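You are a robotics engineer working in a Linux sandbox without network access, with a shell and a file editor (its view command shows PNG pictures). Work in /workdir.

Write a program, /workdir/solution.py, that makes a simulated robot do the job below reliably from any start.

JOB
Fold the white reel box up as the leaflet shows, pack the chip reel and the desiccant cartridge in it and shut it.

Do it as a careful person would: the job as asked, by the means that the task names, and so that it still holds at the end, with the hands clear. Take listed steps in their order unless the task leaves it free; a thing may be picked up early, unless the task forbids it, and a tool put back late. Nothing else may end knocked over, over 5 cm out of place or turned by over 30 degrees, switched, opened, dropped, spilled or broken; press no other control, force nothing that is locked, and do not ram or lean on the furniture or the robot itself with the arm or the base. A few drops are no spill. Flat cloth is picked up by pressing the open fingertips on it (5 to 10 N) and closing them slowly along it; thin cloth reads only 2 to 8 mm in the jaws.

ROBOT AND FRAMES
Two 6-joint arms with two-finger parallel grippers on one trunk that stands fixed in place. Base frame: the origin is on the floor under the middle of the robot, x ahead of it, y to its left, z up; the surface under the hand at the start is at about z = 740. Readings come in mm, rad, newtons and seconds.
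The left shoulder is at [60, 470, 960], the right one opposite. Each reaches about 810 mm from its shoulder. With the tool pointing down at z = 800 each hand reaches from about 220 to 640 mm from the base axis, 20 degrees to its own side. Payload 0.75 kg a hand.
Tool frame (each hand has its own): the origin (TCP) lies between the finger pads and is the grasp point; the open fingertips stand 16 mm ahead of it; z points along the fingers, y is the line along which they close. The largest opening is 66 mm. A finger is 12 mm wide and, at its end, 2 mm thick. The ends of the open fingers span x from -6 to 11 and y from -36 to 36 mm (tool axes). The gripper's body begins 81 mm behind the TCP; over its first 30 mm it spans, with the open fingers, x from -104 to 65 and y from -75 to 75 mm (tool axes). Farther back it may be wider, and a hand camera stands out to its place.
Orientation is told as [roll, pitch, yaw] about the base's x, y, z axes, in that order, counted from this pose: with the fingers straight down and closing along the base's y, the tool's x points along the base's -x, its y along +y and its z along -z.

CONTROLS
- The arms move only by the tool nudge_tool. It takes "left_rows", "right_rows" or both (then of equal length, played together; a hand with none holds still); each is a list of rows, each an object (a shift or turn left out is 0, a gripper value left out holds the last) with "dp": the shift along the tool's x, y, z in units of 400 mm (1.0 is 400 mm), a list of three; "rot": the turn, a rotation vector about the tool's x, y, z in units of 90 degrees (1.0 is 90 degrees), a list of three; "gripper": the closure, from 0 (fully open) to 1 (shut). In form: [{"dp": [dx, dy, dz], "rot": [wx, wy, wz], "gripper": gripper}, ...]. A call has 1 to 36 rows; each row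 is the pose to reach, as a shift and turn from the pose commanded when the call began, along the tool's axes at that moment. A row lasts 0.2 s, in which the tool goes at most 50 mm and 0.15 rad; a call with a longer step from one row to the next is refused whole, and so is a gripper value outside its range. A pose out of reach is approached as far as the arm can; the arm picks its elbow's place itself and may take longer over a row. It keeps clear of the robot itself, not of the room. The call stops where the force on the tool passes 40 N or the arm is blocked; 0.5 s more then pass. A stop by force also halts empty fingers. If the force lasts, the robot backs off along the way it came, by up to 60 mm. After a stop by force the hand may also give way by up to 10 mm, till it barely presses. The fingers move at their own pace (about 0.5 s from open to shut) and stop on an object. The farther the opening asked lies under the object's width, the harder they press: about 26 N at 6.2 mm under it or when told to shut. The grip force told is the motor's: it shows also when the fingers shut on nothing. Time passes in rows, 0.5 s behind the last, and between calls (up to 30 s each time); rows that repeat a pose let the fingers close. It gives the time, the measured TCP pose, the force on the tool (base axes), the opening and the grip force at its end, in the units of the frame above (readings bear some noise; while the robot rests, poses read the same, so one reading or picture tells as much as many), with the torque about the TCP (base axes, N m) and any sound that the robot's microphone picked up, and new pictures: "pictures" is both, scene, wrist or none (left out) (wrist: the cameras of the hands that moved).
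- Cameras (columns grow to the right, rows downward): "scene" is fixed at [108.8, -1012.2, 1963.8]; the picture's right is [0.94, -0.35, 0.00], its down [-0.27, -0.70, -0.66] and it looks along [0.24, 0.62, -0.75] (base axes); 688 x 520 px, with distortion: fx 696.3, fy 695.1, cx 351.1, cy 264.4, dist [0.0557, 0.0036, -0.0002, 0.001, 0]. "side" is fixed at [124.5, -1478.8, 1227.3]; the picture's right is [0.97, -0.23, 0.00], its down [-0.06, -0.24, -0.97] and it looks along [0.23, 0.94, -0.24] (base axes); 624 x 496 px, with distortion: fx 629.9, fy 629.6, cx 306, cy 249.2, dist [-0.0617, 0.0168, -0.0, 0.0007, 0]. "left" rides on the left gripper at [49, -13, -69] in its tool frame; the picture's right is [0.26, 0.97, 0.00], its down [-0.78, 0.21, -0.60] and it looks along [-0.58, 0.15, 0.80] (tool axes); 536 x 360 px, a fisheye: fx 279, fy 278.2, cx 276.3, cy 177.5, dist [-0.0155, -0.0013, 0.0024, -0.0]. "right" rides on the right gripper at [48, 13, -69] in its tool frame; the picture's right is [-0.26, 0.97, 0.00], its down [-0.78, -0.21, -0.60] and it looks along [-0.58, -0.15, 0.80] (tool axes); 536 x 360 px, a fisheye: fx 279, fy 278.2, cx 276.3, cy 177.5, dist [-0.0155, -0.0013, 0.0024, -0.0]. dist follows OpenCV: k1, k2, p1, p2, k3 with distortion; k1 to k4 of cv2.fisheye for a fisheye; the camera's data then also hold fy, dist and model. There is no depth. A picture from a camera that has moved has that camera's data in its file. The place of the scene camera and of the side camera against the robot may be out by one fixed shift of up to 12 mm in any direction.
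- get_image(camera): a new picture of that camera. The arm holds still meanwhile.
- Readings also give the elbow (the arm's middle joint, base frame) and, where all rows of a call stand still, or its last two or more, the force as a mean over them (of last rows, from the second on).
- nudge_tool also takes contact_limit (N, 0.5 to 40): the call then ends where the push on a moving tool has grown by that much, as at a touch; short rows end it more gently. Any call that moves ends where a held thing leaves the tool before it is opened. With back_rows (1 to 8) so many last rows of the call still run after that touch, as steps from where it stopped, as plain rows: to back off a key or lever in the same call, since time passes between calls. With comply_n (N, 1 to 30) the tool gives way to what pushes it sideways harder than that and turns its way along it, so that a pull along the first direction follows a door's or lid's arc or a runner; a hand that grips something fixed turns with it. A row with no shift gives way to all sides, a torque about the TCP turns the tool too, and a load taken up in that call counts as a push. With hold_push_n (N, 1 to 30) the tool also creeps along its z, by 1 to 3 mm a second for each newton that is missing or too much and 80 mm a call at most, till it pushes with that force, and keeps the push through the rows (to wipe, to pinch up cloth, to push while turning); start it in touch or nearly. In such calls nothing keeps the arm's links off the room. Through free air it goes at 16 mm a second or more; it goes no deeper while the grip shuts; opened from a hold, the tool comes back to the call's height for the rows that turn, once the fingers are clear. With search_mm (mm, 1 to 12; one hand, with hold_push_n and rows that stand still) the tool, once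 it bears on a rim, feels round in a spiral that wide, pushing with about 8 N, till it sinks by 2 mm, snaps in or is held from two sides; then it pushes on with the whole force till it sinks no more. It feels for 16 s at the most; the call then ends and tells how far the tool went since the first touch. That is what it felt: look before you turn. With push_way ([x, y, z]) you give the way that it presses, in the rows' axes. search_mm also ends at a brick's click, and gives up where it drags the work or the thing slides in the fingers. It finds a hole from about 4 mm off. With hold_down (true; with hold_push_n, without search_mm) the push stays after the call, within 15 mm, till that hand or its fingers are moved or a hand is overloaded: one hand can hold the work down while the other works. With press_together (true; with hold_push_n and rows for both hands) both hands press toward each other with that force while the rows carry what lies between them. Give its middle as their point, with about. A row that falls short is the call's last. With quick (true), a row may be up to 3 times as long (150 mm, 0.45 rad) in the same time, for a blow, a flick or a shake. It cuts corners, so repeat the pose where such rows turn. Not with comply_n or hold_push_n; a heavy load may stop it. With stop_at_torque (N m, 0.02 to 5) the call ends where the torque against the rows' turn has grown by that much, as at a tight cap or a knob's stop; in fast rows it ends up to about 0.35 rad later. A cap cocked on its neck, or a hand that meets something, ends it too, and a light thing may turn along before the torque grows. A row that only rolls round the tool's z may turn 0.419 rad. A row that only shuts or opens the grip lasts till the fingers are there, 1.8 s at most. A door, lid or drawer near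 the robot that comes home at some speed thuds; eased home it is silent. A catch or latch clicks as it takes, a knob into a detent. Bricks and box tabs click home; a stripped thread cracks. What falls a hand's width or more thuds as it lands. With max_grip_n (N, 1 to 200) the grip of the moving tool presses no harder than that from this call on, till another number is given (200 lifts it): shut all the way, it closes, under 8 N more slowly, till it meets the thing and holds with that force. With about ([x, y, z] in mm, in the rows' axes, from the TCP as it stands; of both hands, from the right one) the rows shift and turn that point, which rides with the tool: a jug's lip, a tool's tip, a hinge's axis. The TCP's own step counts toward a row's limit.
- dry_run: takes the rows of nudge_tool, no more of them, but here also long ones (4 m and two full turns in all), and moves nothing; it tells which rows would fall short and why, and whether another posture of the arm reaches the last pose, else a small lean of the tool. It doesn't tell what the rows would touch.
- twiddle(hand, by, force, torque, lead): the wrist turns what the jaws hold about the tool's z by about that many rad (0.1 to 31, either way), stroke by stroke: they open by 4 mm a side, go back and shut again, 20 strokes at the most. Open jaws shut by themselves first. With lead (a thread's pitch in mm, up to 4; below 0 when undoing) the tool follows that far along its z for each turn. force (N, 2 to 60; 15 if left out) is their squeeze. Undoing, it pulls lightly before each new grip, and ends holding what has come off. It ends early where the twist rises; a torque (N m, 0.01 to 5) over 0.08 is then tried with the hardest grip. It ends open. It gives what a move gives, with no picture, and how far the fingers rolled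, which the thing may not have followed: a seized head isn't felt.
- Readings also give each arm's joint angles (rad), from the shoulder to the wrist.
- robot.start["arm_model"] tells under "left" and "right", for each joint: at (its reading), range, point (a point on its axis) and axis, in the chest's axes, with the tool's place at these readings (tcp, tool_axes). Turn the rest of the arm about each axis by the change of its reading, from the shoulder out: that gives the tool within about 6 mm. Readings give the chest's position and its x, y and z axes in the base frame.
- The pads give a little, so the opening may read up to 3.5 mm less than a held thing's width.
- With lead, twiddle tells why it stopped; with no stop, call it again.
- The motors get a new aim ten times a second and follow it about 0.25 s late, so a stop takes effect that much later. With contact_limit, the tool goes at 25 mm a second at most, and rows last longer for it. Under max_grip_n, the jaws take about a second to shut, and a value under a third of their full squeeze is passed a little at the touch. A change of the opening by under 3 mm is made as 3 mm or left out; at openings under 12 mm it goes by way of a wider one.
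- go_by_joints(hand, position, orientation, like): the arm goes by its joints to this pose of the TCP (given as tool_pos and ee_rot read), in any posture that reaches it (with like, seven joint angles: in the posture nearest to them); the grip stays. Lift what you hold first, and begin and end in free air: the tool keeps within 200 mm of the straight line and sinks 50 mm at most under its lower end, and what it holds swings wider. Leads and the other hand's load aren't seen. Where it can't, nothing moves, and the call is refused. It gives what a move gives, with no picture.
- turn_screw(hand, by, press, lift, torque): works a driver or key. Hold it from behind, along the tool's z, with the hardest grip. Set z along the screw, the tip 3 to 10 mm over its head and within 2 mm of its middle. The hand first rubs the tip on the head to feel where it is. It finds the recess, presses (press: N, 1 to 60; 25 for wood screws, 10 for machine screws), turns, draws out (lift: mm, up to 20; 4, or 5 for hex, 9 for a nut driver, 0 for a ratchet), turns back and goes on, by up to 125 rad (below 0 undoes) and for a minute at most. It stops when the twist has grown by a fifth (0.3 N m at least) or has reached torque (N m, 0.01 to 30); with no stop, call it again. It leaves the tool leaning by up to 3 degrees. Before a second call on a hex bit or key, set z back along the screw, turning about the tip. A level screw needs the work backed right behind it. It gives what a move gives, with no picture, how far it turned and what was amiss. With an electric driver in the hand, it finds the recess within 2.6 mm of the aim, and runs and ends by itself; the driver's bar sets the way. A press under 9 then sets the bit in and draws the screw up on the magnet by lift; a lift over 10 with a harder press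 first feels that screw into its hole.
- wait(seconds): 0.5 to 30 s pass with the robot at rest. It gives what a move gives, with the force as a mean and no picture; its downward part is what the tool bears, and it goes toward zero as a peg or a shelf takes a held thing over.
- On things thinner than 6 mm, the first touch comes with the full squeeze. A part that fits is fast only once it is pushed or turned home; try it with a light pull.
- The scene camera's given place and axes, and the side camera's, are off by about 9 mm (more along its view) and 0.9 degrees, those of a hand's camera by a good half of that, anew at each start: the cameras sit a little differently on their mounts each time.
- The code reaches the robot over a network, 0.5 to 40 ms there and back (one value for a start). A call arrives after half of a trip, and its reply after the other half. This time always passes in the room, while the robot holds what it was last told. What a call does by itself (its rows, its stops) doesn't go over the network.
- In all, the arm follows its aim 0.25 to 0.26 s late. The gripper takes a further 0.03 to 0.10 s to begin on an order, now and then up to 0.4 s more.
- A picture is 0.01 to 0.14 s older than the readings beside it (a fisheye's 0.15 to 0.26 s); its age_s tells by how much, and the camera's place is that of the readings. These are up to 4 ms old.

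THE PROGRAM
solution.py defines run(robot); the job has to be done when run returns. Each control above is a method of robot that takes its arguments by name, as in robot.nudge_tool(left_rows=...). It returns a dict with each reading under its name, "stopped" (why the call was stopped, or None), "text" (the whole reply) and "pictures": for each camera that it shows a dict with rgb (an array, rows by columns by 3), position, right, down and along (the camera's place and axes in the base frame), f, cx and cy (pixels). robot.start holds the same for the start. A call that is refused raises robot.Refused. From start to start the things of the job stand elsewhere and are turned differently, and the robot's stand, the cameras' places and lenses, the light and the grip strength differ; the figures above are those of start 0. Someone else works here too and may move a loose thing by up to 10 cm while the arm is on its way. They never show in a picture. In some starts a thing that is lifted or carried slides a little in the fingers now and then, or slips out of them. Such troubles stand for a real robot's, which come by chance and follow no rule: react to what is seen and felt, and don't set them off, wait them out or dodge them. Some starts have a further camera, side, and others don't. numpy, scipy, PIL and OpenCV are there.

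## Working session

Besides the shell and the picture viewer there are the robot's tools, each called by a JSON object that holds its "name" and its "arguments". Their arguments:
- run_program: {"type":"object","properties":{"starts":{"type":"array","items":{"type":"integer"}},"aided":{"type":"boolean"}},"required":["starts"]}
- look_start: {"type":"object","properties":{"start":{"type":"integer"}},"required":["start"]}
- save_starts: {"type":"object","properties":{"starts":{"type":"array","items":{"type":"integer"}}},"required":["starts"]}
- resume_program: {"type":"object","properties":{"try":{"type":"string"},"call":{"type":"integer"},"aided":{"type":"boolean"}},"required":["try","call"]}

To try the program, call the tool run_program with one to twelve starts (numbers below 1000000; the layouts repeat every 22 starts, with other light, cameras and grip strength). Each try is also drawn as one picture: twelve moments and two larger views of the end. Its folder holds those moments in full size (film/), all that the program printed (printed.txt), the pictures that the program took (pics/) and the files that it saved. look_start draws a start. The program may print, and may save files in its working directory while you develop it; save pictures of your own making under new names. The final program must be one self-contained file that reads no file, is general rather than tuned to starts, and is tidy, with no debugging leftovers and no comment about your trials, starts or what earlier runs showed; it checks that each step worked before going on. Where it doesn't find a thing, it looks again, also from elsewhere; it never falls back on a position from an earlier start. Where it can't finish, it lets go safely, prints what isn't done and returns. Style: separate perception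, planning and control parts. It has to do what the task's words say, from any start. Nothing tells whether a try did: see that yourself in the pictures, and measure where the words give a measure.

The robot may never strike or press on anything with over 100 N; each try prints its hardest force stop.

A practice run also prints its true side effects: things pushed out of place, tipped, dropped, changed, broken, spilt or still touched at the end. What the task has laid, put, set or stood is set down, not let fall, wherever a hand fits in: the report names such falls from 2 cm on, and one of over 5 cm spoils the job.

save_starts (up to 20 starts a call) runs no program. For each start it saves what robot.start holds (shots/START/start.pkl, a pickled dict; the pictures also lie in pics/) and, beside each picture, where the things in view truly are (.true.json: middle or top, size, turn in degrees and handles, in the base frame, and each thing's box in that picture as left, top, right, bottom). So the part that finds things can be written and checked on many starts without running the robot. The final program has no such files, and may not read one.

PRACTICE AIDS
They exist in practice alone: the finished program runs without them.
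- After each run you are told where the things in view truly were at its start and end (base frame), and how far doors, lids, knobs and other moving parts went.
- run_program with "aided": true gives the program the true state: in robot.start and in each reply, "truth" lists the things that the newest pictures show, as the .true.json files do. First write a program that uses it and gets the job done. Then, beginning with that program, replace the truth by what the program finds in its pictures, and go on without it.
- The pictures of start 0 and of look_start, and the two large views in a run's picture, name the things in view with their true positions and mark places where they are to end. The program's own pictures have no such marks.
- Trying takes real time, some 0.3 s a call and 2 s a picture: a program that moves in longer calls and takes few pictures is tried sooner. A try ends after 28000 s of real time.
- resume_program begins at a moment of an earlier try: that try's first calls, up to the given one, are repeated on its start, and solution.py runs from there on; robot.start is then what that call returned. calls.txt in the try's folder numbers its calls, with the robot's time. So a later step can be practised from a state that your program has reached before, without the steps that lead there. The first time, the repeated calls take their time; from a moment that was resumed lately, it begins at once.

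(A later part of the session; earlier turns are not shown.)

```bash
cd /workdir && cat src/a_geom.py
```

```text
"""Fold the reel box, pack the chip reel and the desiccant cartridge, and shut it.

Lengths are in mm and forces in N; angles are in rad, except hinge angles and hand attitudes (degrees).
The box frame has its origin on the table under the middle of the base, u across the box and v toward the lid.
"""
import copy
import re
from contextlib import suppress
from dataclasses import dataclass, field, replace
from functools import partial
from itertools import product

import cv2
import numpy as np
from scipy.spatial.transform import Rotation

# ======================================================================================================
# Geometry
# ======================================================================================================

TABLE = 740.
EX, EY, EZ = np.eye(3)
HAND_DOWN = np.diag([-1., 1., -1.])


class Failure(Exception):
    """A step could not be done."""


class Unreachable(Failure):
    """A pose is out of reach or too near to something."""


def vec(*values):
    return np.array(values, float)


def unit(v):
    v = np.asarray(v, float)
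    return v / (np.linalg.norm(v, axis=-1, keepdims=True) + 1e-12)


def rot(v):
    return cv2.Rodrigues(np.asarray(v, float))[0]


def rotvec(R):
    return Rotation.from_matrix(R).as_rotvec()


def turn(axis, degrees):
    return rot(np.asarray(axis, float) * np.radians(degrees))


def polar(radius, degrees):
    return radius * np.cos(np.radians(degrees)), radius * np.sin(np.radians(degrees))


def wrap(angle):
    return (angle + np.pi) % (2 * np.pi) - np.pi


def twist(axis, point):
    """Angular and linear velocity of a unit turn about an axis through a point."""
    return np.r_[axis, np.cross(point, axis)]


def slide(axis):
    return np.r_[0., 0., 0., axis]


def hand_axes(along, closing):
    """Tool axes with the fingers pointing along one direction and closing as nearly as may be along another."""
    z = unit(along)
    y = unit(closing - z * (z @ closing))
    return np.stack([np.cross(y, z), y, z], 1)


def inside(outline, points):
    a = np.asarray(outline, float)
    b = np.roll(a, -1, 0)
    x, y = points[..., 0, None], points[..., 1, None]
    crossing = a[:, 0] + (y - a[:, 1]) * (b[:, 0] - a[:, 0]) / (b[:, 1] - a[:, 1] + 1e-9)
    return (((a[:, 1] > y) != (b[:, 1] > y)) & (x < crossing)).sum(-1) % 2 == 1


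# ======================================================================================================
# Models: the arms
# ======================================================================================================

HANDS = ('left', 'right')
SHOULDER = {'left': vec(60, 470, 960), 'right': vec(60, -470, 960)}
UPPER_ARM, FOREARM, WRIST, ELBOW_OFFSET = 305.94, 300., 199.75, 0.1974
LOWEST, HIGHEST = vec(-3, -1.5, .42, -3.04, .2, -3.04), vec(3, 1.21, 2.9, 3.04, 2.18, 3.04)
OPEN = 66.
TIP_X, TIP_Z, TIP_HALF_WIDTH = 3.5, 16., 5.2


def other(hand):
    return HANDS[hand == 'left']


def fingertip(finger=0, gap=OPEN, corner=0):
    """The end of a finger (-1 or 1 along the tool's y; 0 for shut jaws) in tool axes."""
    return vec(TIP_X + corner * TIP_HALF_WIDTH, finger * gap / 2, TIP_Z)


def _about(i, j, angle):
    R = np.zeros(np.shape(angle) + (3, 3))
    R[..., i, i] = R[..., j, j] = np.cos(angle)
    R[..., j, i], R[..., i, j], R[..., 3 - i - j, 3 - i - j] = np.sin(angle), -np.sin(angle), 1
    return R


about_y, about_z = partial(_about, 2, 0), partial(_about, 0, 1)


class Posture:
    """Forward kinematics of one or many sets of joints: waist, shoulder, elbow, forearm roll, wrist pitch and roll."""

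    def __init__(self, hand, q):
        q = np.moveaxis(q, -1, 0)
        self.waist = about_z(q[0])
        self.forearm = self.waist @ about_y(q[1] + q[2])
        self.rolled = self.forearm @ about_z(q[3])
        self.R = self.rolled @ about_y(q[4]) @ about_z(q[5])
        self.shoulder = SHOULDER[hand]
        self.elbow = self.shoulder + UPPER_ARM * (self.waist @ about_y(q[1] + ELBOW_OFFSET))[..., 2]
        self.wrist = self.elbow + FOREARM * self.forearm[..., 2]
        self.p = self.wrist + WRIST * self.R[..., 2]

    def joint_lines(self):
        """The axis of each joint, and a point on it."""
        return (np.array([EZ, self.waist[:, 1], self.waist[:, 1], self.forearm[:, 2], self.rolled[:, 1], self.R[:, 2]]),
                np.array([self.shoulder, self.shoulder, self.elbow, self.wrist, self.wrist, self.wrist]))

    def jacobian(self, point):
        """Velocity of a point of the hand for each joint."""
        axes, origins = self.joint_lines()
        return np.cross(axes, point - origins)


def joint_margin(q):
    return np.minimum(q - LOWEST, HIGHEST - q).min(-1)


def inverse(hand, p, R):
    """Joint angles for poses of the TCP, and their margin to the limits (negative: out of reach)."""
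    x, y, z = np.moveaxis(p - WRIST * R[..., 2] - SHOULDER[hand], -1, 0)
    cosine = (x * x + y * y + z * z - UPPER_ARM ** 2 - FOREARM ** 2) / (2 * UPPER_ARM * FOREARM)
    waist, bend = np.arctan2(y, x), np.arccos(np.clip(cosine, -1, 1))
    upper = np.arctan2(np.hypot(x, y), z) - np.arctan2(FOREARM * np.sin(bend), UPPER_ARM + FOREARM * np.cos(bend))
    M = np.swapaxes(about_z(waist) @ about_y(upper + bend), -1, -2) @ R
    q = np.stack([waist, upper - ELBOW_OFFSET, bend + ELBOW_OFFSET, np.arctan2(M[..., 1, 2], M[..., 0, 2]),
                  np.arccos(np.clip(M[..., 2, 2], -1, 1)), np.arctan2(M[..., 2, 1], -M[..., 2, 0])], -1)
    return q, joint_margin(q) - 3 * np.maximum(cosine - 1, 0)


class Kinematics:
    """An arm with its errors: six joint offsets, a shift of its foot and two tilts of it."""
    USUAL = vec(0, 0, 0, 0, 0, 0, 0, 0, 4.5, 0, 0)
    SPREAD = vec(.015, .02, .02, .035, .025, .035, 3, 3, 3, .005, .005)

    def __init__(self, hand, errors):
        self.hand, self.offsets = hand, errors[:6]
        self.tilt = rot([errors[9], errors[10], 0])
        self.shift = SHOULDER[hand] - self.tilt @ SHOULDER[hand] + errors[6:9]

    def pose(self, q):
        posture = Posture(self.hand, q + self.offsets)
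        return posture.p @ self.tilt.T + self.shift, self.tilt @ posture.R

    def joints(self, p, R):
        q, margin = inverse(self.hand, (p - self.shift) @ self.tilt, self.tilt.T @ R)
        return q - self.offsets, np.where(margin < -.2, margin, joint_margin(q - self.offsets))

    def twists(self, q):
        """How each error moves the hand."""
        posture = Posture(self.hand, q + self.offsets)
        return np.array([twist(a, o) for a, o in zip(*posture.joint_lines())]
                        + [slide(a) for a in np.eye(3)] + [twist(a, posture.shoulder) for a in (EX, EY)])


# ======================================================================================================
# Models: the box
# ======================================================================================================

CARD = 3.
INNER_FACE = 103.6
SIDE_U, EAR_V, WALL_V, WALL, LID_V, FLAP_V, WING_U = 106.5, 108.2, 111.6, 51.6, 162.5, 375.6, 102.


def _mirror(outline):
    return [(-u, v) for u, v in outline][::-1]


def _symmetric(half):
    return half + _mirror(half)


_SIDE = [(SIDE_U, -EAR_V), (158.1, -EAR_V), (158.1, EAR_V), (SIDE_U, EAR_V)]
_BACK_EAR = [(109.5, EAR_V), (156.3, EAR_V), (156.3, 147.5), (146.3, 166.5), (109.5, 166.5)]
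_FRONT_EAR = [(109.5, -169.5), (146.3, -169.5), (156.3, -150.5), (156.3, -EAR_V), (109.5, -EAR_V)]
_WING = [(WING_U, 167), (113, 171.5), (124, 181.5), (136, 197), (145.5, 215), (145.5, 352), (WING_U, 369)]
_INNER = [(43, -221), (45, -224), (73, -224), (75, -221), (102, -221), (104, -169.2)]

# name: parent, a point on the crease, direction away from the crease, outline; all on the flat blank
PANELS = {
    'base': (None, None, None, _symmetric([(SIDE_U, -WALL_V), (SIDE_U, WALL_V)])),
    'side+': ('base', (SIDE_U, 0), (1, 0), _SIDE),
    'side-': ('base', (-SIDE_U, 0), (-1, 0), _mirror(_SIDE)),
    'back ear+': ('side+', (0, EAR_V), (0, 1), _BACK_EAR),
    'back ear-': ('side-', (0, EAR_V), (0, 1), _mirror(_BACK_EAR)),
    'front ear+': ('side+', (0, -EAR_V), (0, -1), _FRONT_EAR),
    'front ear-': ('side-', (0, -EAR_V), (0, -1), _mirror(_FRONT_EAR)),
    'front': ('base', (0, -WALL_V), (0, -1), _symmetric([(108, -162.7), (108, -WALL_V)])),
    'top': ('front', (0, -162.7), (0, -1), _symmetric([(104.3, -169.2), (104.3, -162.7)])),
    'inner': ('top', (0, -169.2), (0, -1), _symmetric(_INNER)),
    'back': ('base', (0, WALL_V), (0, 1), _symmetric([(108, WALL_V), (108, LID_V)])),
    'lid': ('back', (0, LID_V), (0, 1), _symmetric([(WING_U, LID_V), (WING_U, FLAP_V)])),
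    'wing+': ('lid', (WING_U, 0), (1, 0), _WING),
    'wing-': ('lid', (-WING_U, 0), (-1, 0), _mirror(_WING)),
    'flap': ('lid', (0, FLAP_V), (0, 1), _symmetric([(99, FLAP_V), (86, 418.5)])),
}
NAMES = list(PANELS)
HINGES = NAMES[1:]


def _lineage(name):
    return [name] + _lineage(PANELS[name][0]) if name else []


CARRIES = np.array([[hinge in _lineage(name) for hinge in HINGES] for name in NAMES])


def sided(name, sign):
    return name + ('+' if sign > 0 else '-')


class Box:
    """The box at one place, with its hinges at given angles."""

    def __init__(self, x, y, yaw, angles=None):
        self.origin, self.yaw, self.R = vec(x, y, TABLE), yaw, about_z(yaw)
        self.angles = {name: 0. for name in HINGES} | (angles or {})
        self.frames, self.hinges = {'base': (self.R, self.origin)}, {}
        for name in HINGES:
            parent, point, out, _ = PANELS[name]
            R, t = self.frames[parent]
            axis, centre = vec(out[1], -out[0], 0), vec(*point, CARD / 2)
            folded = R @ turn(axis, self.angles[name])
            self.frames[name] = (folded, t + (R - folded) @ centre)
            self.hinges[name] = (R @ axis, t + R @ centre)

    def folded(self, angles):
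        return Box(*self.origin[:2], self.yaw, self.angles | angles)

    def placed(self, x, y, yaw):
        return Box(x, y, yaw, self.angles)

    @property
    def site(self):
        return vec(*self.origin[:2], self.yaw)

    def at(self, u, v, z=0., panel='base'):
        R, t = self.frames[panel]
        return t + R @ vec(u, v, z)

    def way(self, u, v, z=0.):
        return self.R @ vec(u, v, z)

    def local(self, points):
        return (points - self.origin) @ self.R

    def place(self, points, panels):
        """Where points of the flat blank are now."""
        R, t = (np.array([self.frames[name][i] for name in NAMES])[panels] for i in (0, 1))
        return np.einsum('nij,nj->ni', R, points) + t
```

```bash
cd /workdir && cat src/e_plan.py src/e_plan2.py
```

```text
# ======================================================================================================
# Planning: paths of a hand and the room around it
# ======================================================================================================

@dataclass(frozen=True)
class Aim:
    """Where a point of the hand (tip, in tool axes) is to be, how the hand stands, and how hard it pushes."""
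    point: np.ndarray
    R: np.ndarray
    tip: np.ndarray = field(default_factory=fingertip)
    gap: float = OPEN
    force: np.ndarray = field(default_factory=lambda: np.zeros(3))
    pace: float = 30.
    hold: int = 0

    @property
    def tcp(self):
        return self.point - self.R @ self.tip

    def but(self, **changes):
        return replace(self, **{'hold': 0, **changes})

    def shifted(self, shift, **changes):
        return self.but(point=self.point + shift, **changes)

    def by(self, tip):
        """The same pose, told by another point of the hand."""
        return self.but(point=self.tcp + self.R @ tip, tip=tip)

    def free(self):
        return self.but(force=np.zeros(3), pace=30.)


def rows_between(start, aims, turn_pace=.11):
    """One aim for each row on the way through the given aims."""
    rows = []
    for end in aims:
        spin = rotvec(start.R.T @ end.R)
        count = int(np.ceil(max(1, np.linalg.norm(end.point - start.point) / end.pace, np.linalg.norm(spin) / turn_pace,
                                np.linalg.norm(end.force - start.force) / 4) - 1e-6))
        for share in np.arange(1, count + 1) / count:
            mix = {key: getattr(start, key) * (1 - share) + getattr(end, key) * share for key in ('point', 'tip', 'force')}
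            rows.append(Aim(R=start.R @ rot(spin * share), gap=end.gap, **mix))
        rows += rows[-1:] * end.hold
        start = end
    return rows


def attitude(heading, lean, roll=0.):
    """Fingers leaning from straight down toward a heading; at no roll the jaws close level, the camera underneath."""
    return turn(EZ, heading) @ turn(EY, -lean) @ HAND_DOWN @ turn(EZ, roll)


@dataclass
class Block:
    centre: np.ndarray
    R: np.ndarray
    half: np.ndarray

    def distance(self, points):
        beyond = abs((points - self.centre) @ self.R) - self.half
        return np.linalg.norm(np.maximum(beyond, 0), axis=-1) + np.minimum(beyond.max(-1), 0)


def panel_blocks(box):
    blocks = []
    for name in NAMES:
        low, high = np.min(PANELS[name][3], 0), np.max(PANELS[name][3], 0)
        blocks.append(Block(box.at(*(low + high) / 2, CARD / 2, name), box.frames[name][0], vec(*(high - low) / 2, CARD / 2)))
    return blocks


def raised_blocks(box, but=()):
    """The panels that stand up from the table, leaving out some and all that they carry."""
    return [block for name, block in zip(NAMES, panel_blocks(box))
            if block.centre[2] > TABLE + 6 and not set(_lineage(name)) & set(but)]


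def tipped_blocks(box, pinned, degrees):
    """The panels that rise when the box is tipped about the crease of a pinned one."""
    axis, centre = box.hinges[pinned]
    R = turn(axis, -degrees)
    return [Block(centre + R @ (block.centre - centre), R @ block.R, block.half)
            for block, stays in zip(panel_blocks(box), CARRIES[:, HINGES.index(pinned)]) if not stays]


def outline_points(box):
    """Points all round the edges of the panels, and the panel of each."""
    flat = [(*(vec(*a) + (vec(*b) - a) * share), CARD / 2, k) for k, name in enumerate(NAMES)
            for a, b in zip(PANELS[name][3], np.roll(PANELS[name][3], -1, 0)) for share in (0, .5)]
    flat = np.array(flat)
    return box.place(flat[:, :3], flat[:, 3].astype(int)), flat[:, 3].astype(int)


def tipped_points(box, pinned, degrees):
    """Points of the card all along its way when the box is tipped."""
    (axis, centre), (points, panels) = box.hinges[pinned], outline_points(box)
    points = points[~CARRIES[panels, HINGES.index(pinned)]] - centre
    return np.vstack([centre + points @ turn(axis, -angle).T for angle in np.linspace(6, degrees, 6)])


PLATFORM = Block(vec(-135, 0, 808), np.eye(3), vec(300, 900, 27))
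KEEP_OUT = Block(PLATFORM.centre, PLATFORM.R, PLATFORM.half + 16)
MAST = Block(vec(-60, 0, 1200), np.eye(3), vec(60, 60, 400))

# Balls that cover a hand, in tool axes: x, y, z, radius. Those of the fingers count y from the pad.
FINGER_BALLS = np.array([(3.5, 2, 11, 5), (3, 5, 1, 8), (2, 9, -12, 12), (0, 13, -30, 17), (-3, 17, -52, 24), (-3, 18, -74, 26)], float)
BODY_BALLS = np.array([(0, -56, -98, 22), (0, 56, -98, 22), (0, -22, -102, 28), (0, 22, -102, 28), (49, 0, -76, 25),
                       (-80, 0, -112, 32), (-48, 0, -126, 28), (0, 0, -135, 40), (0, 0, -170, 36), (0, 0, -200, 36)], float)
FINGERS = 2 * len(FINGER_BALLS)


def arm_balls(kinematics, q, gap):
    """Centres and radii of balls that cover an arm, fingers first, for each set of joints."""
    posture = Posture(kinematics.hand, q + kinematics.offsets)
    balls = np.vstack([FINGER_BALLS, FINGER_BALLS * vec(1, -1, 1, 1), BODY_BALLS])
    spread = np.outer(np.sign(balls[:, 1]) * (np.arange(len(balls)) < FINGERS), EY)
    hand = (balls[:, :3] + spread * np.asarray(gap)[..., None, None] / 2) @ np.swapaxes(posture.R, -1, -2)
    links = np.concatenate([np.linspace(posture.wrist, posture.elbow, 8, axis=-2)[..., 1:, :],
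                            np.linspace(posture.elbow, posture.shoulder, 6, axis=-2)[..., 1:-1, :]], -2)
    centres = np.concatenate([hand + posture.p[..., None, :], links], -2) @ kinematics.tilt.T + kinematics.shift
    return centres, np.r_[balls[:, 3], np.full(links.shape[-2], 38.)]


def stacked(aims):
    return np.array([aim.tcp for aim in aims]), np.array([aim.R for aim in aims]), np.array([aim.gap for aim in aims])


class Room:
    """What one arm has to keep clear of: blocks, the work, and balls that cover the other arm."""

    def __init__(self, kinematics, blocks, work=(), other_arm=None):
        self.hand, self.kinematics, self.other_arm = kinematics.hand, kinematics, other_arm
        self.blocks, self.work = [KEEP_OUT, MAST, *blocks], list(work)

    def swept(self, aims):
        """Balls that cover the arm at all of these aims."""
        p, R, gap = stacked(aims)
        centres, radii = arm_balls(self.kinematics, self.kinematics.joints(p, R)[0], gap)
        return centres.reshape(-1, 3), np.tile(radii, len(aims))

    def clearance(self, q, gap, touching=False):
        """The least distance to anything; touching fingers may meet the table and come close to the work."""
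        centres, radii = arm_balls(self.kinematics, q, gap)
        fingers = touching * (np.arange(len(radii)) < FINGERS)
        near = np.min([centres[..., 2] - TABLE - CARD + 99 * fingers] + [block.distance(centres) + 10 * fingers for block in self.work]
                      + [block.distance(centres) for block in self.blocks], 0)
        if self.other_arm:
            others, other_radii = self.other_arm
            squares = (centres ** 2).sum(-1)[..., None] + (others ** 2).sum(-1) - 2 * centres @ others.T
            near = np.minimum(near, (np.sqrt(abs(squares)) - other_radii).min(-1))
        return (near - radii).min(-1)

    def ease_of(self, p, R, gap):
        """How comfortably the arm follows paths (along the last axis): over 0 where it can, 1 with room to spare."""
        q, margin = self.kinematics.joints(p, R)
        ease = np.minimum((margin - .04) / .25, (q[..., 4] - .4) / .35).min(-1)
        ease = np.where(abs(np.diff(q, axis=-2)).max((-1, -2), initial=0) > 1.5, -1, ease)
        fair = ease > -.3
        clearance = self.clearance(q[fair], np.broadcast_to(gap, margin.shape)[fair], touching=True)
        ease[fair] = np.minimum(ease[fair], (clearance.min(-1) - 4) / 28)
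        return np.minimum(ease, 1)

    def ease(self, aims):
        return self.ease_of(*(part[None] for part in stacked(aims)))[0]

    def _passes(self, postures, gap, spare):
        """Whether the way keeps its distance; near its ends it need keep no more than they do."""
        steps = np.linalg.norm(np.diff(Posture(self.hand, postures).p, axis=0), axis=1)
        gone, clearance = np.r_[0, np.cumsum(steps)], self.clearance(postures, gap)
        by_ends = np.minimum(clearance[0] + .25 * gone, clearance[-1] + .25 * (gone[-1] - gone)) - 3
        return (clearance >= np.minimum(spare, by_ends)).all()

    def _steps(self, corners):
        postures = [corners[0]]
        for a, b in zip(corners, corners[1:]):
            fine = Posture(self.hand, np.linspace(a, b, 7))
            length = max(np.linalg.norm(np.diff(fine.p, axis=0), axis=1).max() / 38,
                         np.linalg.norm(rotvec(np.swapaxes(fine.R[1:], 1, 2) @ fine.R[:-1]), axis=1).max() / .125)
            postures += list(np.linspace(a, b, int(np.ceil(6 * length)) + 1)[1:])
        return np.array(postures)

    def _raised(self, q, height):
        """A posture with the hand higher, drawn in as far as the arm needs."""
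        p, R = self.kinematics.pose(q)
        inward = unit((SHOULDER[self.hand] - p) * vec(1, 1, 0))
        for share in (0, .3, .6, 1):
            raised, margin = self.kinematics.joints(p + height * (EZ + share * inward), R)
            if margin > 0 and abs(raised - q).max() < 1.5:
                return raised
        return q

    def _corners(self, start, goal):
        yield [start, goal]
        for height in (40, 80, 130, 190, 260):
            yield [start, self._raised((start + goal) / 2, height), goal]
            yield [start, self._raised(start, height), self._raised(goal, height), goal]
        rng = np.random.default_rng(0)
        for _ in range(150):
            a, b = self._raised(start, rng.uniform(30, 220)), self._raised(goal, rng.uniform(30, 220))
            middle = (a + b) / 2 + rng.normal(size=6) * vec(.35, .35, .3, .3, .3, .7)
            if joint_margin(middle) > 0:
                yield [start, a, middle, b, goal]

    def way(self, start, goal, gap, spare=25.):
        """Joint angles, row by row, on a clear way between two postures."""
        for room in (spare, spare / 2):
            for corners in self._corners(start, goal):
                postures = self._steps(corners)
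                if self._passes(postures, gap, room):
                    return list(postures[1:])
        raise Unreachable(f'no clear way for the {self.hand} hand')


# ======================================================================================================
# Planning: the paths of the folds. A path is a list of stages, each a list of aims; it starts in free air.
# ======================================================================================================

NO_FORCE = np.zeros(3)


@dataclass
class Crease:
    """A place on the crease of a panel whose parent lies on the table."""
    hinge: np.ndarray
    out: np.ndarray
    length: float

    @classmethod
    def of(cls, box, name, along):
        _, point, out, outline = PANELS[name]
        point = vec(*point) + along * vec(*out)[::-1] ** 2
        return cls(box.at(*point, CARD / 2), box.way(*out), FLAP_V - WALL_V if name == 'back' else ((outline - point) @ out).max())

    def at(self, radius, degrees, behind=0.):
        """A point in the plane of the panel when it is folded so far, or some way behind that plane."""
        return self.hinge + self.radial(degrees) * radius - self.normal(degrees) * behind

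    def radial(self, degrees):
        c, s = polar(1, degrees)
        return self.out * c + EZ * s

    def normal(self, degrees):
        return self.radial(degrees + 90)

    def angle(self, point, behind=0.):
        """How far the panel is folded when a point lies some way behind it."""
        x, z = (point - self.hinge) @ self.out, (point - self.hinge)[2]
        return np.degrees(np.arctan2(z, x) % (2 * np.pi) + np.arcsin(min(behind / np.hypot(x, z), 1)))

    def hand(self, finger, lean, swing):
        """A pad facing the panel's edge, leaning under it and swung along it; also the finger's lower corner."""
        R = turn(np.cross(EZ, self.out), lean) @ turn(self.out, swing) @ hand_axes(-EZ, finger * self.out)
        corner = -1 if R[2, 0] > 0 else 1
        toe = np.degrees(np.arcsin(corner * R[:, 0] @ self.out)) + 5
        return turn(EZ, toe * np.sign(np.cross(self.out, corner * R[:, 0])[2])) @ R, fingertip(finger, corner=corner)


def crease_moment(degrees, rest=0.):
    """About what it takes to hold a long crease at an angle, in N mm."""
    return np.interp(degrees, (18, 60, 125, 165), (140, 200, 310, 520)) * np.clip((degrees - rest) / (18 + rest / 2), 0, 1)


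def roll_path(box, name, along, finger, swing, lean=12., top=34., push=6.5):
    """Lift the blank by the edge of a side, so that it bends at the crease of the opposite, pinned one."""
    crease = Crease.of(box, name, along)
    axis = Crease(crease.hinge - 2 * SIDE_U * crease.out, crease.out, 2 * SIDE_U + crease.length)
    edge = Aim(crease.at(crease.length, 0) - CARD / 2 * EZ, *crease.hand(finger, lean, swing), force=-push * crease.out, pace=4)
    beside = edge.shifted(5 * crease.out, force=NO_FORCE)

    def lifted(degrees, pace):
        force = axis.normal(degrees) * min(1, .4 + degrees / 30) - axis.radial(degrees) * (push + min(degrees / 10, 2))
        return edge.but(point=axis.at(axis.length - degrees / 14, degrees, CARD / 2), force=force, pace=pace)

    hover = beside.shifted(30 * EZ, pace=30)
    return [[hover], [beside.shifted(6 * EZ, pace=30), beside.but(force=-3 * EZ)], [edge],
            [lifted(1, 1.5), lifted(3, 3), *(lifted(a, 8) for a in np.linspace(8, top, 5))],
            [*(lifted(a, 14).but(force=-3 * crease.out) for a in np.linspace(top, 2, 5)[1:]), beside.shifted(8 * (crease.out + EZ), pace=8), hover]]


def wall_grip(box, name, along, finger, swing):
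    crease = Crease.of(box, name, along)
    R = turn(crease.out, swing) @ hand_axes(-EZ, finger * crease.out)
    return Aim(crease.at(crease.length - 15, 90) - 3.2 * crease.out * (name == 'front'), R, vec(TIP_X, 0, 2), 40, pace=20)


def tilt_path(box, name, along, finger, swing, pinned, top, share):
    """Take an upright wall and tip the box about the crease of a pinned panel; the hand turns by a share of that."""
    crease, (axis, centre) = Crease.of(box, name, along), box.hinges[pinned]
    grip = wall_grip(box, name, along, finger, swing)
    knee = crease.hinge if share == 1 else box.at(0, (WALL_V + LID_V) / 2, CARD / 2)

    def tipped(degrees):
        held = turn(axis, -degrees * share)
        return grip.but(point=centre + turn(axis, -degrees) @ (knee - centre) + held @ (grip.point - knee),
                        R=held @ grip.R, gap=0, pace=16)

    up = [tipped(a) for a in np.linspace(0, top, 5)]
    return [[grip.shifted(50 * EZ, gap=OPEN)], [grip, up[0].but(hold=3)], up[1:],
            [*up[-2::-1], grip.but(hold=2), grip.shifted(50 * EZ, gap=OPEN)]]


def fold_path(box, name, along, finger, swing, final, lean=12.):
    """Put a pad under the raised edge of a panel, and push the panel up and over."""
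    crease, rest = Crease.of(box, name, along), max(box.angles[name], 7.) if name != 'back' else 4.
    at_first, under, firmness, more_lean = (45, 26, 0, 32) if name == 'back' else (9, 11, 4, 0)
    radius = crease.length - under

    def pushed(degrees):
        leaning = lean + np.interp(degrees, (20, 80), (0, more_lean))
        (R, tip), slope, moment = crease.hand(finger, leaning, swing), 90 - leaning - 4.5, crease_moment(degrees, rest)
        if degrees >= slope:
            return Aim(crease.at(radius, degrees, 2), R, tip, force=crease.normal(degrees) * moment / radius, pace=7)
        edge, down = crease.at(crease.length, degrees, CARD / 2), -crease.radial(slope)
        point = edge + down * min(np.interp(degrees, (10, 45), (at_first, under + 1)), (edge[2] - TABLE - 1) / -down[2])
        preload = firmness * np.cos(np.radians(degrees)) * crease.radial(degrees)
        return Aim(point, R, tip, force=crease.normal(degrees) * moment / crease.length - preload, pace=6)

    first = pushed(rest).but(pace=4)
    beside = first.shifted((8 + at_first * np.sin(np.radians(lean))) * crease.out, force=NO_FORCE)
    hover = beside.shifted(EZ * (crease.at(crease.length, rest)[2] + 25 - beside.point[2]), pace=30)
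    marks = [rest, *(a for a in (95, 135) if rest + 10 < a < final - 10), final]
    strokes = [[pushed(a) for a in np.linspace(low, high, 2 + int((high - low) / 14))[1:]] for low, high in zip(marks, marks[1:])]
    back = [pushed(a).but(force=NO_FORCE, pace=14) for a in np.linspace(final, np.clip(final - 80, 65, 75), 5)[1:]]
    return [[hover], [beside.shifted(6 * EZ, pace=30), beside, first], *strokes, [*back, back[-1].shifted(50 * EZ, pace=25)]]


def ear_path(box, name, heading, lean, finger, final=140.):
    """Take an ear loosely between the fingers and twist it in. Twisting ahead of it, and sliding toward its crease,
    holds the side out, so that the ear's lower edge stays off the card."""
    side, (_, v), (_, out), outline = PANELS[name]
    along, u = box.R @ attitude(heading, lean)[:, 2], np.sign(outline[0][0]) * (SIDE_U + 46)

    def forked(degrees, lead, wall=86., gap=5 + lean / 4.5, pace=9):
        radius = np.interp(degrees, (45, 100, 135), (38, 29, 36))
        normal = box.folded({side: wall, name: degrees + lead}).frames[name][0][:, 2]
        point = box.folded({side: wall, name: degrees}).at(u, v + out * radius, CARD / 2, name)
        return Aim(point, hand_axes(along, finger * normal), vec(TIP_X, 0, 2), gap, pace=pace)

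    rest = min(box.angles[name], 80)
    astride = forked(rest, 0, box.angles[side], 30, 20)
    arc = [forked(a, np.interp(a, (35, 80), (22, 6))) for a in np.linspace(rest + 3, final, 10)]
    back = [forked(a, 0, 89, pace=14) for a in np.linspace(final, 80, 4)[1:]]
    return [[astride.shifted(40 * EZ)], [astride, forked(rest, 0).but(hold=2), *arc[:6]], arc[6:],
            [*back, back[-1].but(gap=30, hold=1), back[-1].shifted(40 * EZ, gap=30, pace=20)]]


def front_shape(box, wall, bend):
    """The front with its wall at an angle and its two upper creases bent by so much on average."""
    inner = np.interp(bend, (0, 15, 55, 90), (0, 12, 42, 88))
    return box.folded({'front': wall, 'top': 2 * bend - inner, 'inner': inner})


def curl_path(box, finger, swing, lean=12.):
    """Put a pad under the raised edge of the front, and raise it till the wall stands and its top bends."""
    out, edge = box.way(0, -1), box.at(0, -221, 0, 'inner')
    R, tip = Crease.of(box, 'front', 0).hand(finger, lean, swing)
    first = Aim(edge - min(edge[2] - TABLE - 3, 10) * EZ, R, tip, pace=5)
    beside = first.shifted(10 * out)

    def raised(wall, bend, under, force):
        return Aim(front_shape(box, wall, bend).at(0, -221, 1, 'inner') - under * EZ, R, tip, force=-force * out, pace=6)

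    def curled(wall, bend, force):
        shape = front_shape(box, wall, bend)
        return Aim(shape.at(0, -207, 0, 'inner'), R, tip, force=force * shape.frames['inner'][0][:, 2], pace=7)

    curl = [first.but(force=-3 * out), raised(20, 4, 10, 3), raised(33, 7, 11, 3), raised(46, 8, 12, 2.5),
            curled(66, 9, 2), curled(88, 10, 2.4), curled(91, 25, 4), curled(91, 45, 5)]
    back = [aim.but(force=NO_FORCE, pace=15) for aim in curl[-2:2:-1]]
    return [[beside.shifted(35 * EZ, pace=30)], [beside.but(pace=15), *curl], [*back, back[-1].shifted(60 * EZ, pace=25)]]


def tuck_path(box, finger, swing, lean=25.):
    """Push the inner wall over the ears, pinch the double wall low down so that the tabs scrape over the floor,
    then stroke the inner wall down with one finger till they drop into their slots."""
    inward, across = box.way(0, 1), box.way(1, 0)

    def pushed(wall, top, inner, radius, force, degrees=lean, pinch=True):
        shape = box.folded({'front': wall, 'top': top, 'inner': inner})
        point, normal = shape.at(0, -169.2 - radius, -1, 'inner'), shape.frames['inner'][0][:, 2]
        gap = (box.local(point)[1] + WALL_V + 4) / np.cos(np.radians(degrees)) - force * (normal @ -inward) / 4 if pinch else 40
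        R = turn(across, degrees) @ turn(inward, swing) @ hand_axes(-EZ, finger * inward)
        return Aim(point, R, fingertip(finger, gap), gap, force * (normal[2] * EZ if pinch else normal), 6)

    rest = [box.angles[name] for name in ('front', 'top', 'inner')]
    beside = pushed(rest[0] - 12, *rest[1:], 26, 0, pinch=False).but(pace=20)
    over = [pushed(*shape, pinch=False) for shape in ((*rest, 26, 1), (72, 42, 6, 26, 2.5), (86, 55, 10, 26, 5), (88, 82, 16, 26, 7))]
    pinch = [pushed(*shape) for shape in ((88, 86, 28, 27, 8), (88, 88, 42, 28, 9), (88, 90, 54, 30, 9, 20), (88, 90, 62, 32, 9, 14))]
    R = turn(inward, swing) @ hand_axes(-EZ, finger * inward)

    def astride(gap, height, **more):
        return Aim(box.at(0, -WALL_V - CARD / 2 + max(gap, 9.5) / 2, height), R, fingertip(), gap, pace=6, **more)

    def stroked(gap, height, out, down, hold):
        return Aim(box.at(0, -INNER_FACE, height), R, fingertip(finger, gap), gap, -out * inward - down * EZ, 6, hold)

    return [[beside.shifted(40 * EZ, pace=30)], [beside, *over, *pinch, astride(34, 24), astride(34, 7, hold=2), astride(22, 7, hold=2)],
            [astride(0, 7, hold=4)], [stroked(9, 10, 7, 0, 1), stroked(15, 10, 7, 0, 4), stroked(15, 8, 7, 4, 2), stroked(15, 6, 8, 7, 2)],
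            [astride(30, 9, hold=3), astride(30, 90).but(pace=20)]]


def shut_path(box, heading, roll):
    """Push the lid over with shut jaws, close enough to its hinge to keep the back wall upright; then press it home."""
    def pushed(back, lid, radius, force):
        shape = box.folded({'back': back, 'lid': lid})
        R = box.R @ attitude(heading - 90, np.interp(back + lid, (60, 120, 180), (75, 55, 28)), roll)
        return Aim(shape.at(0, LID_V + radius, -2, 'lid'), R, gap=0, force=force * shape.frames['lid'][0][:, 2], pace=9)

    back, lid = box.angles['back'], box.angles['lid']
    behind = pushed(back, lid, 165, 0).shifted(box.way(0, 90, 25), pace=25)
    arc = [pushed(*step) for step in ((back, lid, 165, 0), (65, lid + 2, 150, 1), (90, max(lid + 10, 30), 100, 2), (91, 48, 85, 2.5),
                                      (91, 60, 85, 3), (91, 72, 88, 3), (91, 82, 92, 3.5), (91, 89, 100, 4))]
    home = pushed(90, 90, 185, 6)
    return [[behind], arc[:3], arc[3:5], arc[5:7], arc[7:], [home.but(hold=2)], [home.free().shifted(40 * EZ, pace=6)]]


def carry_path(box, name, along, finger, swing, site):
    """Take an upright wall and slide the box to another site."""
    grips = [wall_grip(box.placed(*between), name, along, finger, swing) for between in np.linspace(box.site, site, 7)]
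    return [[grips[0].shifted(50 * EZ, gap=OPEN)], [grips[0], grips[0].but(gap=0, hold=3)],
            [*(grip.shifted(2 * EZ, gap=0, pace=16) for grip in grips), grips[-1].but(gap=0, hold=1)],
            [grips[-1].but(hold=2), grips[-1].shifted(50 * EZ, gap=OPEN)]]


def press_path(point, R, force, gap=OPEN):
    """Hover over a point, and press on it with both fingertips, or more lightly with the lower one if they are not level."""
    if abs(R[2, 1]) < .05:
        touch = Aim(point, R, fingertip(corner=-1 if R[2, 0] > 0 else 1), gap)
    else:
        touch, force = Aim(point, R, fingertip(-np.sign(R[2, 1]), OPEN + 3)), min(force, 7)
    return [[touch.shifted(35 * EZ)], [touch.shifted(6 * EZ), touch.but(force=-force * EZ, pace=4)]]
```

```bash
cd /workdir && cat src/e_plan3.py src/f_control.py
```

```text
# ======================================================================================================
# Planning: which hand does a step, how, and where the other hand holds the box down
# ======================================================================================================

@dataclass
class Way:
    """One way to do a step: its path for a box, the panels it touches, where the box may be pinned (u, v), how much it is liked,
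    the pinning hand's opening, and the panel and angle about which it tips the box."""
    path: partial
    touches: tuple
    pins: list
    liking: float = 0.
    pin_gap: float = OPEN
    tips: tuple = None

    def outline(self, box):
        """A few aims that stand for the whole path."""
        aims = sum(self.path(box), [])
        return aims[::max(len(aims) // 8, 1)] + aims[-1:]

    def __getitem__(self, key):
        return self.path.keywords[key]


@dataclass
class Plan:
    ease: float
    hand: str = None
    way: Way = None
    pin: list = None


FINGER_CHOICES, SWINGS = (1, -1), (0, -12, 12, -24, 24)


def sign_of(name):
    return -1 if name.endswith('-') else 1


def roll_ways(name):
    """Ways to give a side a first bend, by lifting the blank at the opposite edge."""
    s = sign_of(name)
    return [Way(partial(roll_path, name=sided('side', -s), along=along, finger=finger, swing=swing), (sided('side', -s),),
                [(s * 137, np.clip(along + shift, -70, 70)) for shift in (0, -40, 40)], -abs(swing) / 100, tips=(name, 36))
            for along, finger, swing in product((-85, -40, 0, 40, 85), FINGER_CHOICES, SWINGS)]


def tilt_ways(name):
    """Ways to give a panel a first bend, by tipping the box about its crease."""
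    s, kind = sign_of(name), name.rstrip('+-')
    walls, alongs, pins, top, share, gap = {
        'side': ([sided('side', -s)], (-70, 0, 70), [(s * 137, v) for v in (0, -60, 60)], 45, 1, OPEN),
        'front': (['side+', 'side-'], (20, 60), [(u, -142) for u in (0, -50, 50)], 42, 1, 20),
        'wing': ([sided('side', -s)], (-20, 60), [(s * 128, v) for v in (270, 240, 310)], 45, 1, 30),
        'back': (['side+', 'side-'], (-60, -10), [(u, v) for v in (200, 240) for u in (0, -40, 40)], 48, 1, 30),
        'flap': (['front'], (-50, 0, 50), [(u, 402) for u in (0, -50, 50)], 45, .5, 30)}[kind]
    return [Way(partial(tilt_path, name=wall, along=along, finger=finger, swing=swing, pinned=name, top=top, share=share),
                (wall,), pins, -abs(swing) / 200, gap, (name, top))
            for wall, along, finger, swing in product(walls, alongs, FINGER_CHOICES, (0, -15, 15, -30, 30))]


def fold_ways(name, final):
    s, kind = sign_of(name), name.rstrip('+-')
    places = {'side': [(v, [(-s * u, np.clip(v, -65, 65)) for u in (20, 60)]) for v in (-85, -40, 0, 40, 85)],
              'wing': [(v, [(-s * u, max(v - back, 200)) for back in (0, 50) for u in (0, 50)]) for v in (230, 280, 330)],
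              'back': [(u, [(u, v) for v in (-30, -60, 0)]) for u in (-40, 0, 40)],
              'flap': [(u, [(u, v) for v in (280, 250, 225)]) for u in (-55, 0, 55)]}[kind]
    return [Way(partial(fold_path, name=name, along=along, finger=finger, swing=swing, final=final, lean=lean),
                (name,), pins, -abs(swing) / 100 + (lean - 14) / 40)
            for (along, pins), finger, swing, lean in product(places, FINGER_CHOICES, SWINGS, (24, 32) if kind == 'back' else (8, 14))]


def ear_ways(name):
    return [Way(partial(ear_path, name=name, heading=heading, lean=lean, finger=finger), (PANELS[name][0],),
                [(0, -PANELS[name][2][1] * v) for v in (20, 55)], -lean / 50)
            for (heading, lean), finger in product([(0, 0), *product(range(0, 360, 45), (10, 20))], FINGER_CHOICES)]


def front_ways(path):
    return [Way(partial(path, finger=finger, swing=swing), ('front', 'front ear+', 'front ear-'),
                [(u, v) for v in (40, 10) for u in (0, -40, 40)], -abs(swing) / 100)
            for finger, swing in product(FINGER_CHOICES, SWINGS)]


def carry_ways(site):
    return [Way(partial(carry_path, name=wall, along=along, finger=finger, swing=swing, site=site), tuple(HINGES), [], -abs(swing) / 200)
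            for wall, along, finger, swing in product(('side+', 'side-'), (-50, 0, 60), FINGER_CHOICES, (0, -20, 20, -40, 40))]


class Planner:
    """Chooses among the ways to do a step."""

    def __init__(self, estimate, things):
        self.estimate, self.things = estimate, things

    def room(self, hand, box=None, other_arm=None, touches=()):
        return Room(self.estimate.kinematics(hand), list(self.things.values()), raised_blocks(box, touches) if box else (), other_arm)

    @staticmethod
    def stances(hand, point):
        """Attitudes for pressing on a point, and how much each is liked."""
        outward = np.degrees(np.arctan2(*(point - SHOULDER[hand])[1::-1]))
        return [(attitude(outward + swing, lean, roll), -abs(swing) / 500 - abs(lean - 15) / 200 - roll % 180 / 250)
                for swing, lean, roll in product((0, -25, 25, -50, 50, -75, 75), (6, 16, 26, 36, 46), (0, 90, 180, 270))]

    def pin(self, room, points, force, gap):
        """The most comfortable way to press on one of some points (the first are liked best), and its ease."""
        options = [(press_path(point, R, force, gap), liking - .07 * rank)
                   for rank, point in enumerate(points) for R, liking in self.stances(room.hand, point)]
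        eases = room.ease_of(*map(np.array, zip(*(stacked([path[0][0], path[1][1]]) for path, _ in options))))
        best = np.argmax(eases + np.array([liking for _, liking in options]))
        return eases[best], options[best][0]

    def plan(self, box, ways, force=15.):
        """The best of some ways, with a pin for the other hand."""
        rooms = {key: self.room(key[0], box, touches=key[1]) for key in product(HANDS, {way.touches for way in ways})}
        outlines = [way.outline(box) for way in ways]
        rated = [(rooms[hand, way.touches].ease(aims), hand, way, aims) for way, aims in zip(ways, outlines) for hand in HANDS]
        best, merit = Plan(-np.inf), -np.inf
        for ease, hand, way, aims in sorted(rated, key=lambda r: -r[0] - r[2].liking)[:25]:
            if ease + way.liking > merit and not way.pins:
                best, merit = Plan(ease, hand, way), ease + way.liking
            elif ease + way.liking > merit and ease > -.3:
                room = self.room(other(hand), box, rooms[hand, way.touches].swept(aims))
                room.blocks += tipped_blocks(box, *way.tips) if way.tips else []
                pin_ease, pin = self.pin(room, [box.at(u, v, CARD) for u, v in way.pins], force, way.pin_gap)
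                ease = min(ease, 1.5 * pin_ease)
                if ease + way.liking > merit:
                    best, merit = Plan(ease, hand, way, pin), ease + way.liking
        if ways[0].tips:
            best.ease = min(best.ease, (self.room_for(tipped_points(box, *ways[0].tips)) - 3) / 15)
        return best

    def room_for(self, points):
        return np.min([block.distance(points).min(-1) for block in (PLATFORM, *self.things.values())], 0)

    def drag(self, box, site, force=8.):
        """Paths on which both hands, pressing on the card, slide the box to another site; and their ease."""
        boxes = [box.placed(*between) for between in np.linspace(box.site, site, 5)]
        spots = [(u, v) for u in (0, -45, 45) for v in (-45, 45, 210, 270, 330)]
        options = {}
        for hand in HANDS:
            room, options[hand] = self.room(hand, box), []
            for spot in spots:
                points = [between.at(*spot, CARD) for between in boxes]
                stances = self.stances(hand, points[2])
                paths = [[press_path(point, R, force, 20)[1][1].but(pace=14) for point in points] for R, _ in stances]
                eases = np.minimum(self.room(hand).ease_of(*map(np.array, zip(*map(stacked, paths)))),
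                                   room.ease_of(*map(np.array, zip(*(stacked(path[:1]) for path in paths)))))
                best = np.argmax(eases + np.array([liking for _, liking in stances]))
                options[hand].append((eases[best] + stances[best][1], vec(*spot), paths[best]))
        pairs = [(min(a[0], b[0], (np.linalg.norm(a[1] - b[1]) - 150) / 120), a[2], b[2]) for a, b in product(*options.values())]
        for ease, left, right in sorted(pairs, key=lambda pair: -pair[0])[:30]:
            if all(self.room('left', None, self.room('right').swept([b])).ease([a]) > .3 for a, b in zip(left, right)):
                return ease, {'left': left, 'right': right}
        return -np.inf, None


# ======================================================================================================
# Control: soft joints with friction, driven through nudge_tool
# ======================================================================================================

STIFFNESS = vec(95, 265, 227, 35, 37, 20) * 1000


def sag_and_slack(q):
    """How far gravity and friction keep each joint from its command."""
    upper, fore = np.sin(q[1] + ELBOW_OFFSET), np.sin(q[1] + q[2])
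    return (vec(0, .0035 + .017 * upper + .006 * fore, .001 + .007 * fore, 0, .001, 0),
            vec(.0022, .0075 + .0105 * max(upper, 0), .0068, .001, .0038, .0005))


class Stopped(Failure):
    """The robot ended a move early."""


class Arm:
    """What one arm was last told, and which way the friction in each of its joints stands."""

    def __init__(self, hand):
        self.hand, self.gap, self.rub, self.bias = hand, OPEN, np.zeros(6), np.zeros(6)
        self.aim = self.q = self.command = None
        self.adrift = False

    def lead(self, q, force=np.zeros(3), tip=np.zeros(3)):
        """The joint command that brings the arm to q and lets it push there."""
        posture, (sag, slack) = Posture(self.hand, q), sag_and_slack(q)
        self.rub, self.q = np.clip(self.rub + (q - self.q) / .002, -1, 1), q
        push = posture.jacobian(posture.p + posture.R @ tip) @ force / STIFFNESS
        return np.clip(q - sag + slack * self.rub + push + self.bias, LOWEST - .08, HIGHEST)


class Rig:
    """Moves the hands to poses in the frame of the estimate, and takes pictures."""

    def __init__(self, robot, estimate):
        self.robot, self.estimate, self.reading = robot, estimate, robot.start
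        self.arms, self.mounts, self.clicks = {hand: Arm(hand) for hand in HANDS}, {}, 0
        for hand in HANDS:
            self._resume(hand)

    def read_pose(self, hand, reading=None):
        reading = reading or self.reading
        return vec(*reading[hand + '_tool_pos']), Rotation.from_euler('xyz', reading[hand + '_ee_rot']).as_matrix() @ HAND_DOWN

    def joints(self, hand):
        return inverse(hand, *self.read_pose(hand))[0]

    def width(self, hand):
        return self.reading[hand + '_gripper_width']

    def aim(self, hand):
        return self.arms[hand].aim

    def actual(self, hand):
        """The last aim, moved to where the hand has got to."""
        aim, (p, R) = self.aim(hand), self.estimate.kinematics(hand).pose(self.joints(hand))
        return aim.but(point=p + R @ aim.tip, R=R)

    def _resume(self, hand):
        """Take the present pose as the commanded one, as the robot does after a stop."""
        arm = self.arms[hand]
        arm.q = arm.command = self.joints(hand)
        arm.bias, arm.adrift = np.zeros(6), True
        arm.aim = Aim(*self.estimate.kinematics(hand).pose(arm.q), np.zeros(3), arm.gap).by(arm.aim.tip if arm.aim else fingertip())

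    def synchronise(self, hand, rise=0.):
        """Command a pose outright, so that later rows count from a known one."""
        arm, (p, R) = self.arms[hand], self.read_pose(hand)
        arm.q = self.joints(hand)
        arm.command = arm.lead(inverse(hand, p + rise * EZ, R)[0])
        self._command(hand)
        arm.aim = Aim(*self.estimate.kinematics(hand).pose(arm.q), np.zeros(3), arm.gap).by(arm.aim.tip)

    def _command(self, hand):
        goal = Posture(hand, self.arms[hand].command)
        angles = Rotation.from_matrix(goal.R @ HAND_DOWN).as_euler('xyz')
        self.reading = self.robot.go_by_joints(hand=hand, position=goal.p.tolist(), orientation=angles.tolist(),
                                               like=list(self.reading[hand + '_joint angles']))
        self.arms[hand].adrift = False

    def move(self, hand, *aims, **options):
        self.move_both({hand: aims}, **options)

    def move_both(self, paths, **options):
        commands = {}
        for hand, aims in paths.items():
            arm, kinematics, rows = self.arms[hand], self.estimate.kinematics(hand), rows_between(self.aim(hand), aims)
            joints, margins = kinematics.joints(*stacked(rows)[:2])
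            if margins.min() < -.06 or abs(np.diff([arm.q, *joints], axis=0)).max() > 1.2:
                raise Unreachable(f'the {hand} hand cannot reach')
            commands[hand] = list(zip(joints, rows))
        for hand, aims in paths.items():
            arm = self.arms[hand]
            commands[hand] = [(arm.lead(q, row.force, row.tip), row.gap) for q, row in commands[hand]]
            arm.aim = aims[-1].but()
        self._play(commands, options)

    def push(self, hand, force, way):
        """Push from where the hand has got to, with the joints ready to move along a way."""
        arm, aim = self.arms[hand], self.actual(hand)
        arm.q, arm.aim = self.estimate.kinematics(hand).joints(aim.tcp - 3 * way, aim.R)[0], aim
        self.move(hand, aim.but(force=force))

    def insist(self, hand, gain=1.):
        """Add what each joint lags behind to the commands that follow, until the hand lets up."""
        arm = self.arms[hand]
        arm.bias = arm.bias + gain * np.clip(arm.q - self.joints(hand), -.035, .035)

    def let_up(self, hand):
        self.arms[hand].bias = np.zeros(6)

    def wait(self, seconds):
        self.reading = self.robot.wait(seconds=seconds)

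    def lag(self, hand):
        return self.aim(hand).point - self.actual(hand).point

    def travel(self, hand, postures, goal):
        """Follow joint angles through free air to an aim."""
        arm = self.arms[hand]
        self.let_up(hand)
        commands = [(arm.lead(q), goal.gap) for q in postures + postures[-1:] * goal.hold]
        arm.aim = goal.free()
        if commands:
            self._play({hand: commands}, {})
        if arm.adrift or np.linalg.norm(self.lag(hand)) > 8:
            self._command(hand)

    def _play(self, commands, options):
        steps = {hand: [] for hand in commands}
        last = {hand: self.arms[hand].command for hand in commands}
        for i in range(max(len(rows) for rows in commands.values())):
            wanted = {hand: rows[min(i, len(rows) - 1)] for hand, rows in commands.items()}
            ends = [(Posture(hand, last[hand]), Posture(hand, q)) for hand, (q, _) in wanted.items()]
            parts = 1 + int(max(max(np.linalg.norm(a.p - b.p) / 46, np.linalg.norm(rotvec(a.R.T @ b.R)) / .14) for a, b in ends))
            for hand, (q, gap) in wanted.items():
                steps[hand] += [(between, gap) for between in np.linspace(last[hand], q, parts + 1)[1:]]
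                last[hand] = q
        for first in range(0, len(steps[hand]), 36):
            rows = {hand + '_rows': self._rows(self.arms[hand], part[first:first + 36]) for hand, part in steps.items()}
            self.reading = self.robot.nudge_tool(**rows, **options)
            self.clicks += self.reading['text'].count('click')
            stop, short = self.reading['stopped'], 'out of reach' in self.reading['text']
            if stop and 'held thing' in stop:
                row = re.search(r'row (\d+)', stop)
                return self._play_on(steps, first + (int(row[1]) if row else 36), options)
            if stop or short:
                for hand in HANDS:
                    self._resume(hand)
                raise Stopped(stop or 'a pose was out of reach')

    def _play_on(self, steps, done, options):
        """The robot also stops where card merely slides out from between the fingers: play the remaining rows."""
        rest = {hand: rows[min(done, len(rows)) - 1:] for hand, rows in steps.items()}
        for hand in sorted(HANDS, key=steps.__contains__):
            if hand in steps:
                self.arms[hand].command, self.arms[hand].gap = steps[hand][max(len(steps[hand]) - len(rest[hand]) - 1, 0)]
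            self._command(hand)
        self._play(rest, options)

    @staticmethod
    def _rows(arm, steps):
        origin, rows = Posture(arm.hand, arm.command), []
        for q, gap in steps:
            posture = Posture(arm.hand, q)
            rows.append({'dp': ((posture.p - origin.p) @ origin.R / 400).tolist(),
                         'rot': (rotvec(origin.R.T @ posture.R) / (np.pi / 2)).tolist()})
            if abs(gap - arm.gap) >= 3 or gap != arm.gap and gap in (0, OPEN):
                rows[-1]['gripper'], arm.gap = float(np.clip(1 - gap / OPEN, 0, 1)), gap
            arm.command = q
        return rows

    def shot(self, source, reading=None):
        """A new picture (or that of a reading) for the estimate."""
        if reading is None:
            reading = self.robot.get_image(camera=source)
        camera = Camera(reading['pictures'][source])
        if source not in HANDS:
            return Shot(source, camera)
        p, R = self.read_pose(source)
        mount, share = self.mounts.get(source, (None, 0))
        if share < .93 and self.width(source) > OPEN - 1:
            fitted = fit_mount(camera.moved(R.T, -R.T @ p), self.width(source))
            mount, share = self.mounts[source] = fitted if fitted[1] >= share else (mount, share)
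        camera.p, camera.R = mount.p, mount.R
        return Shot(source, camera, self.joints(source))
```

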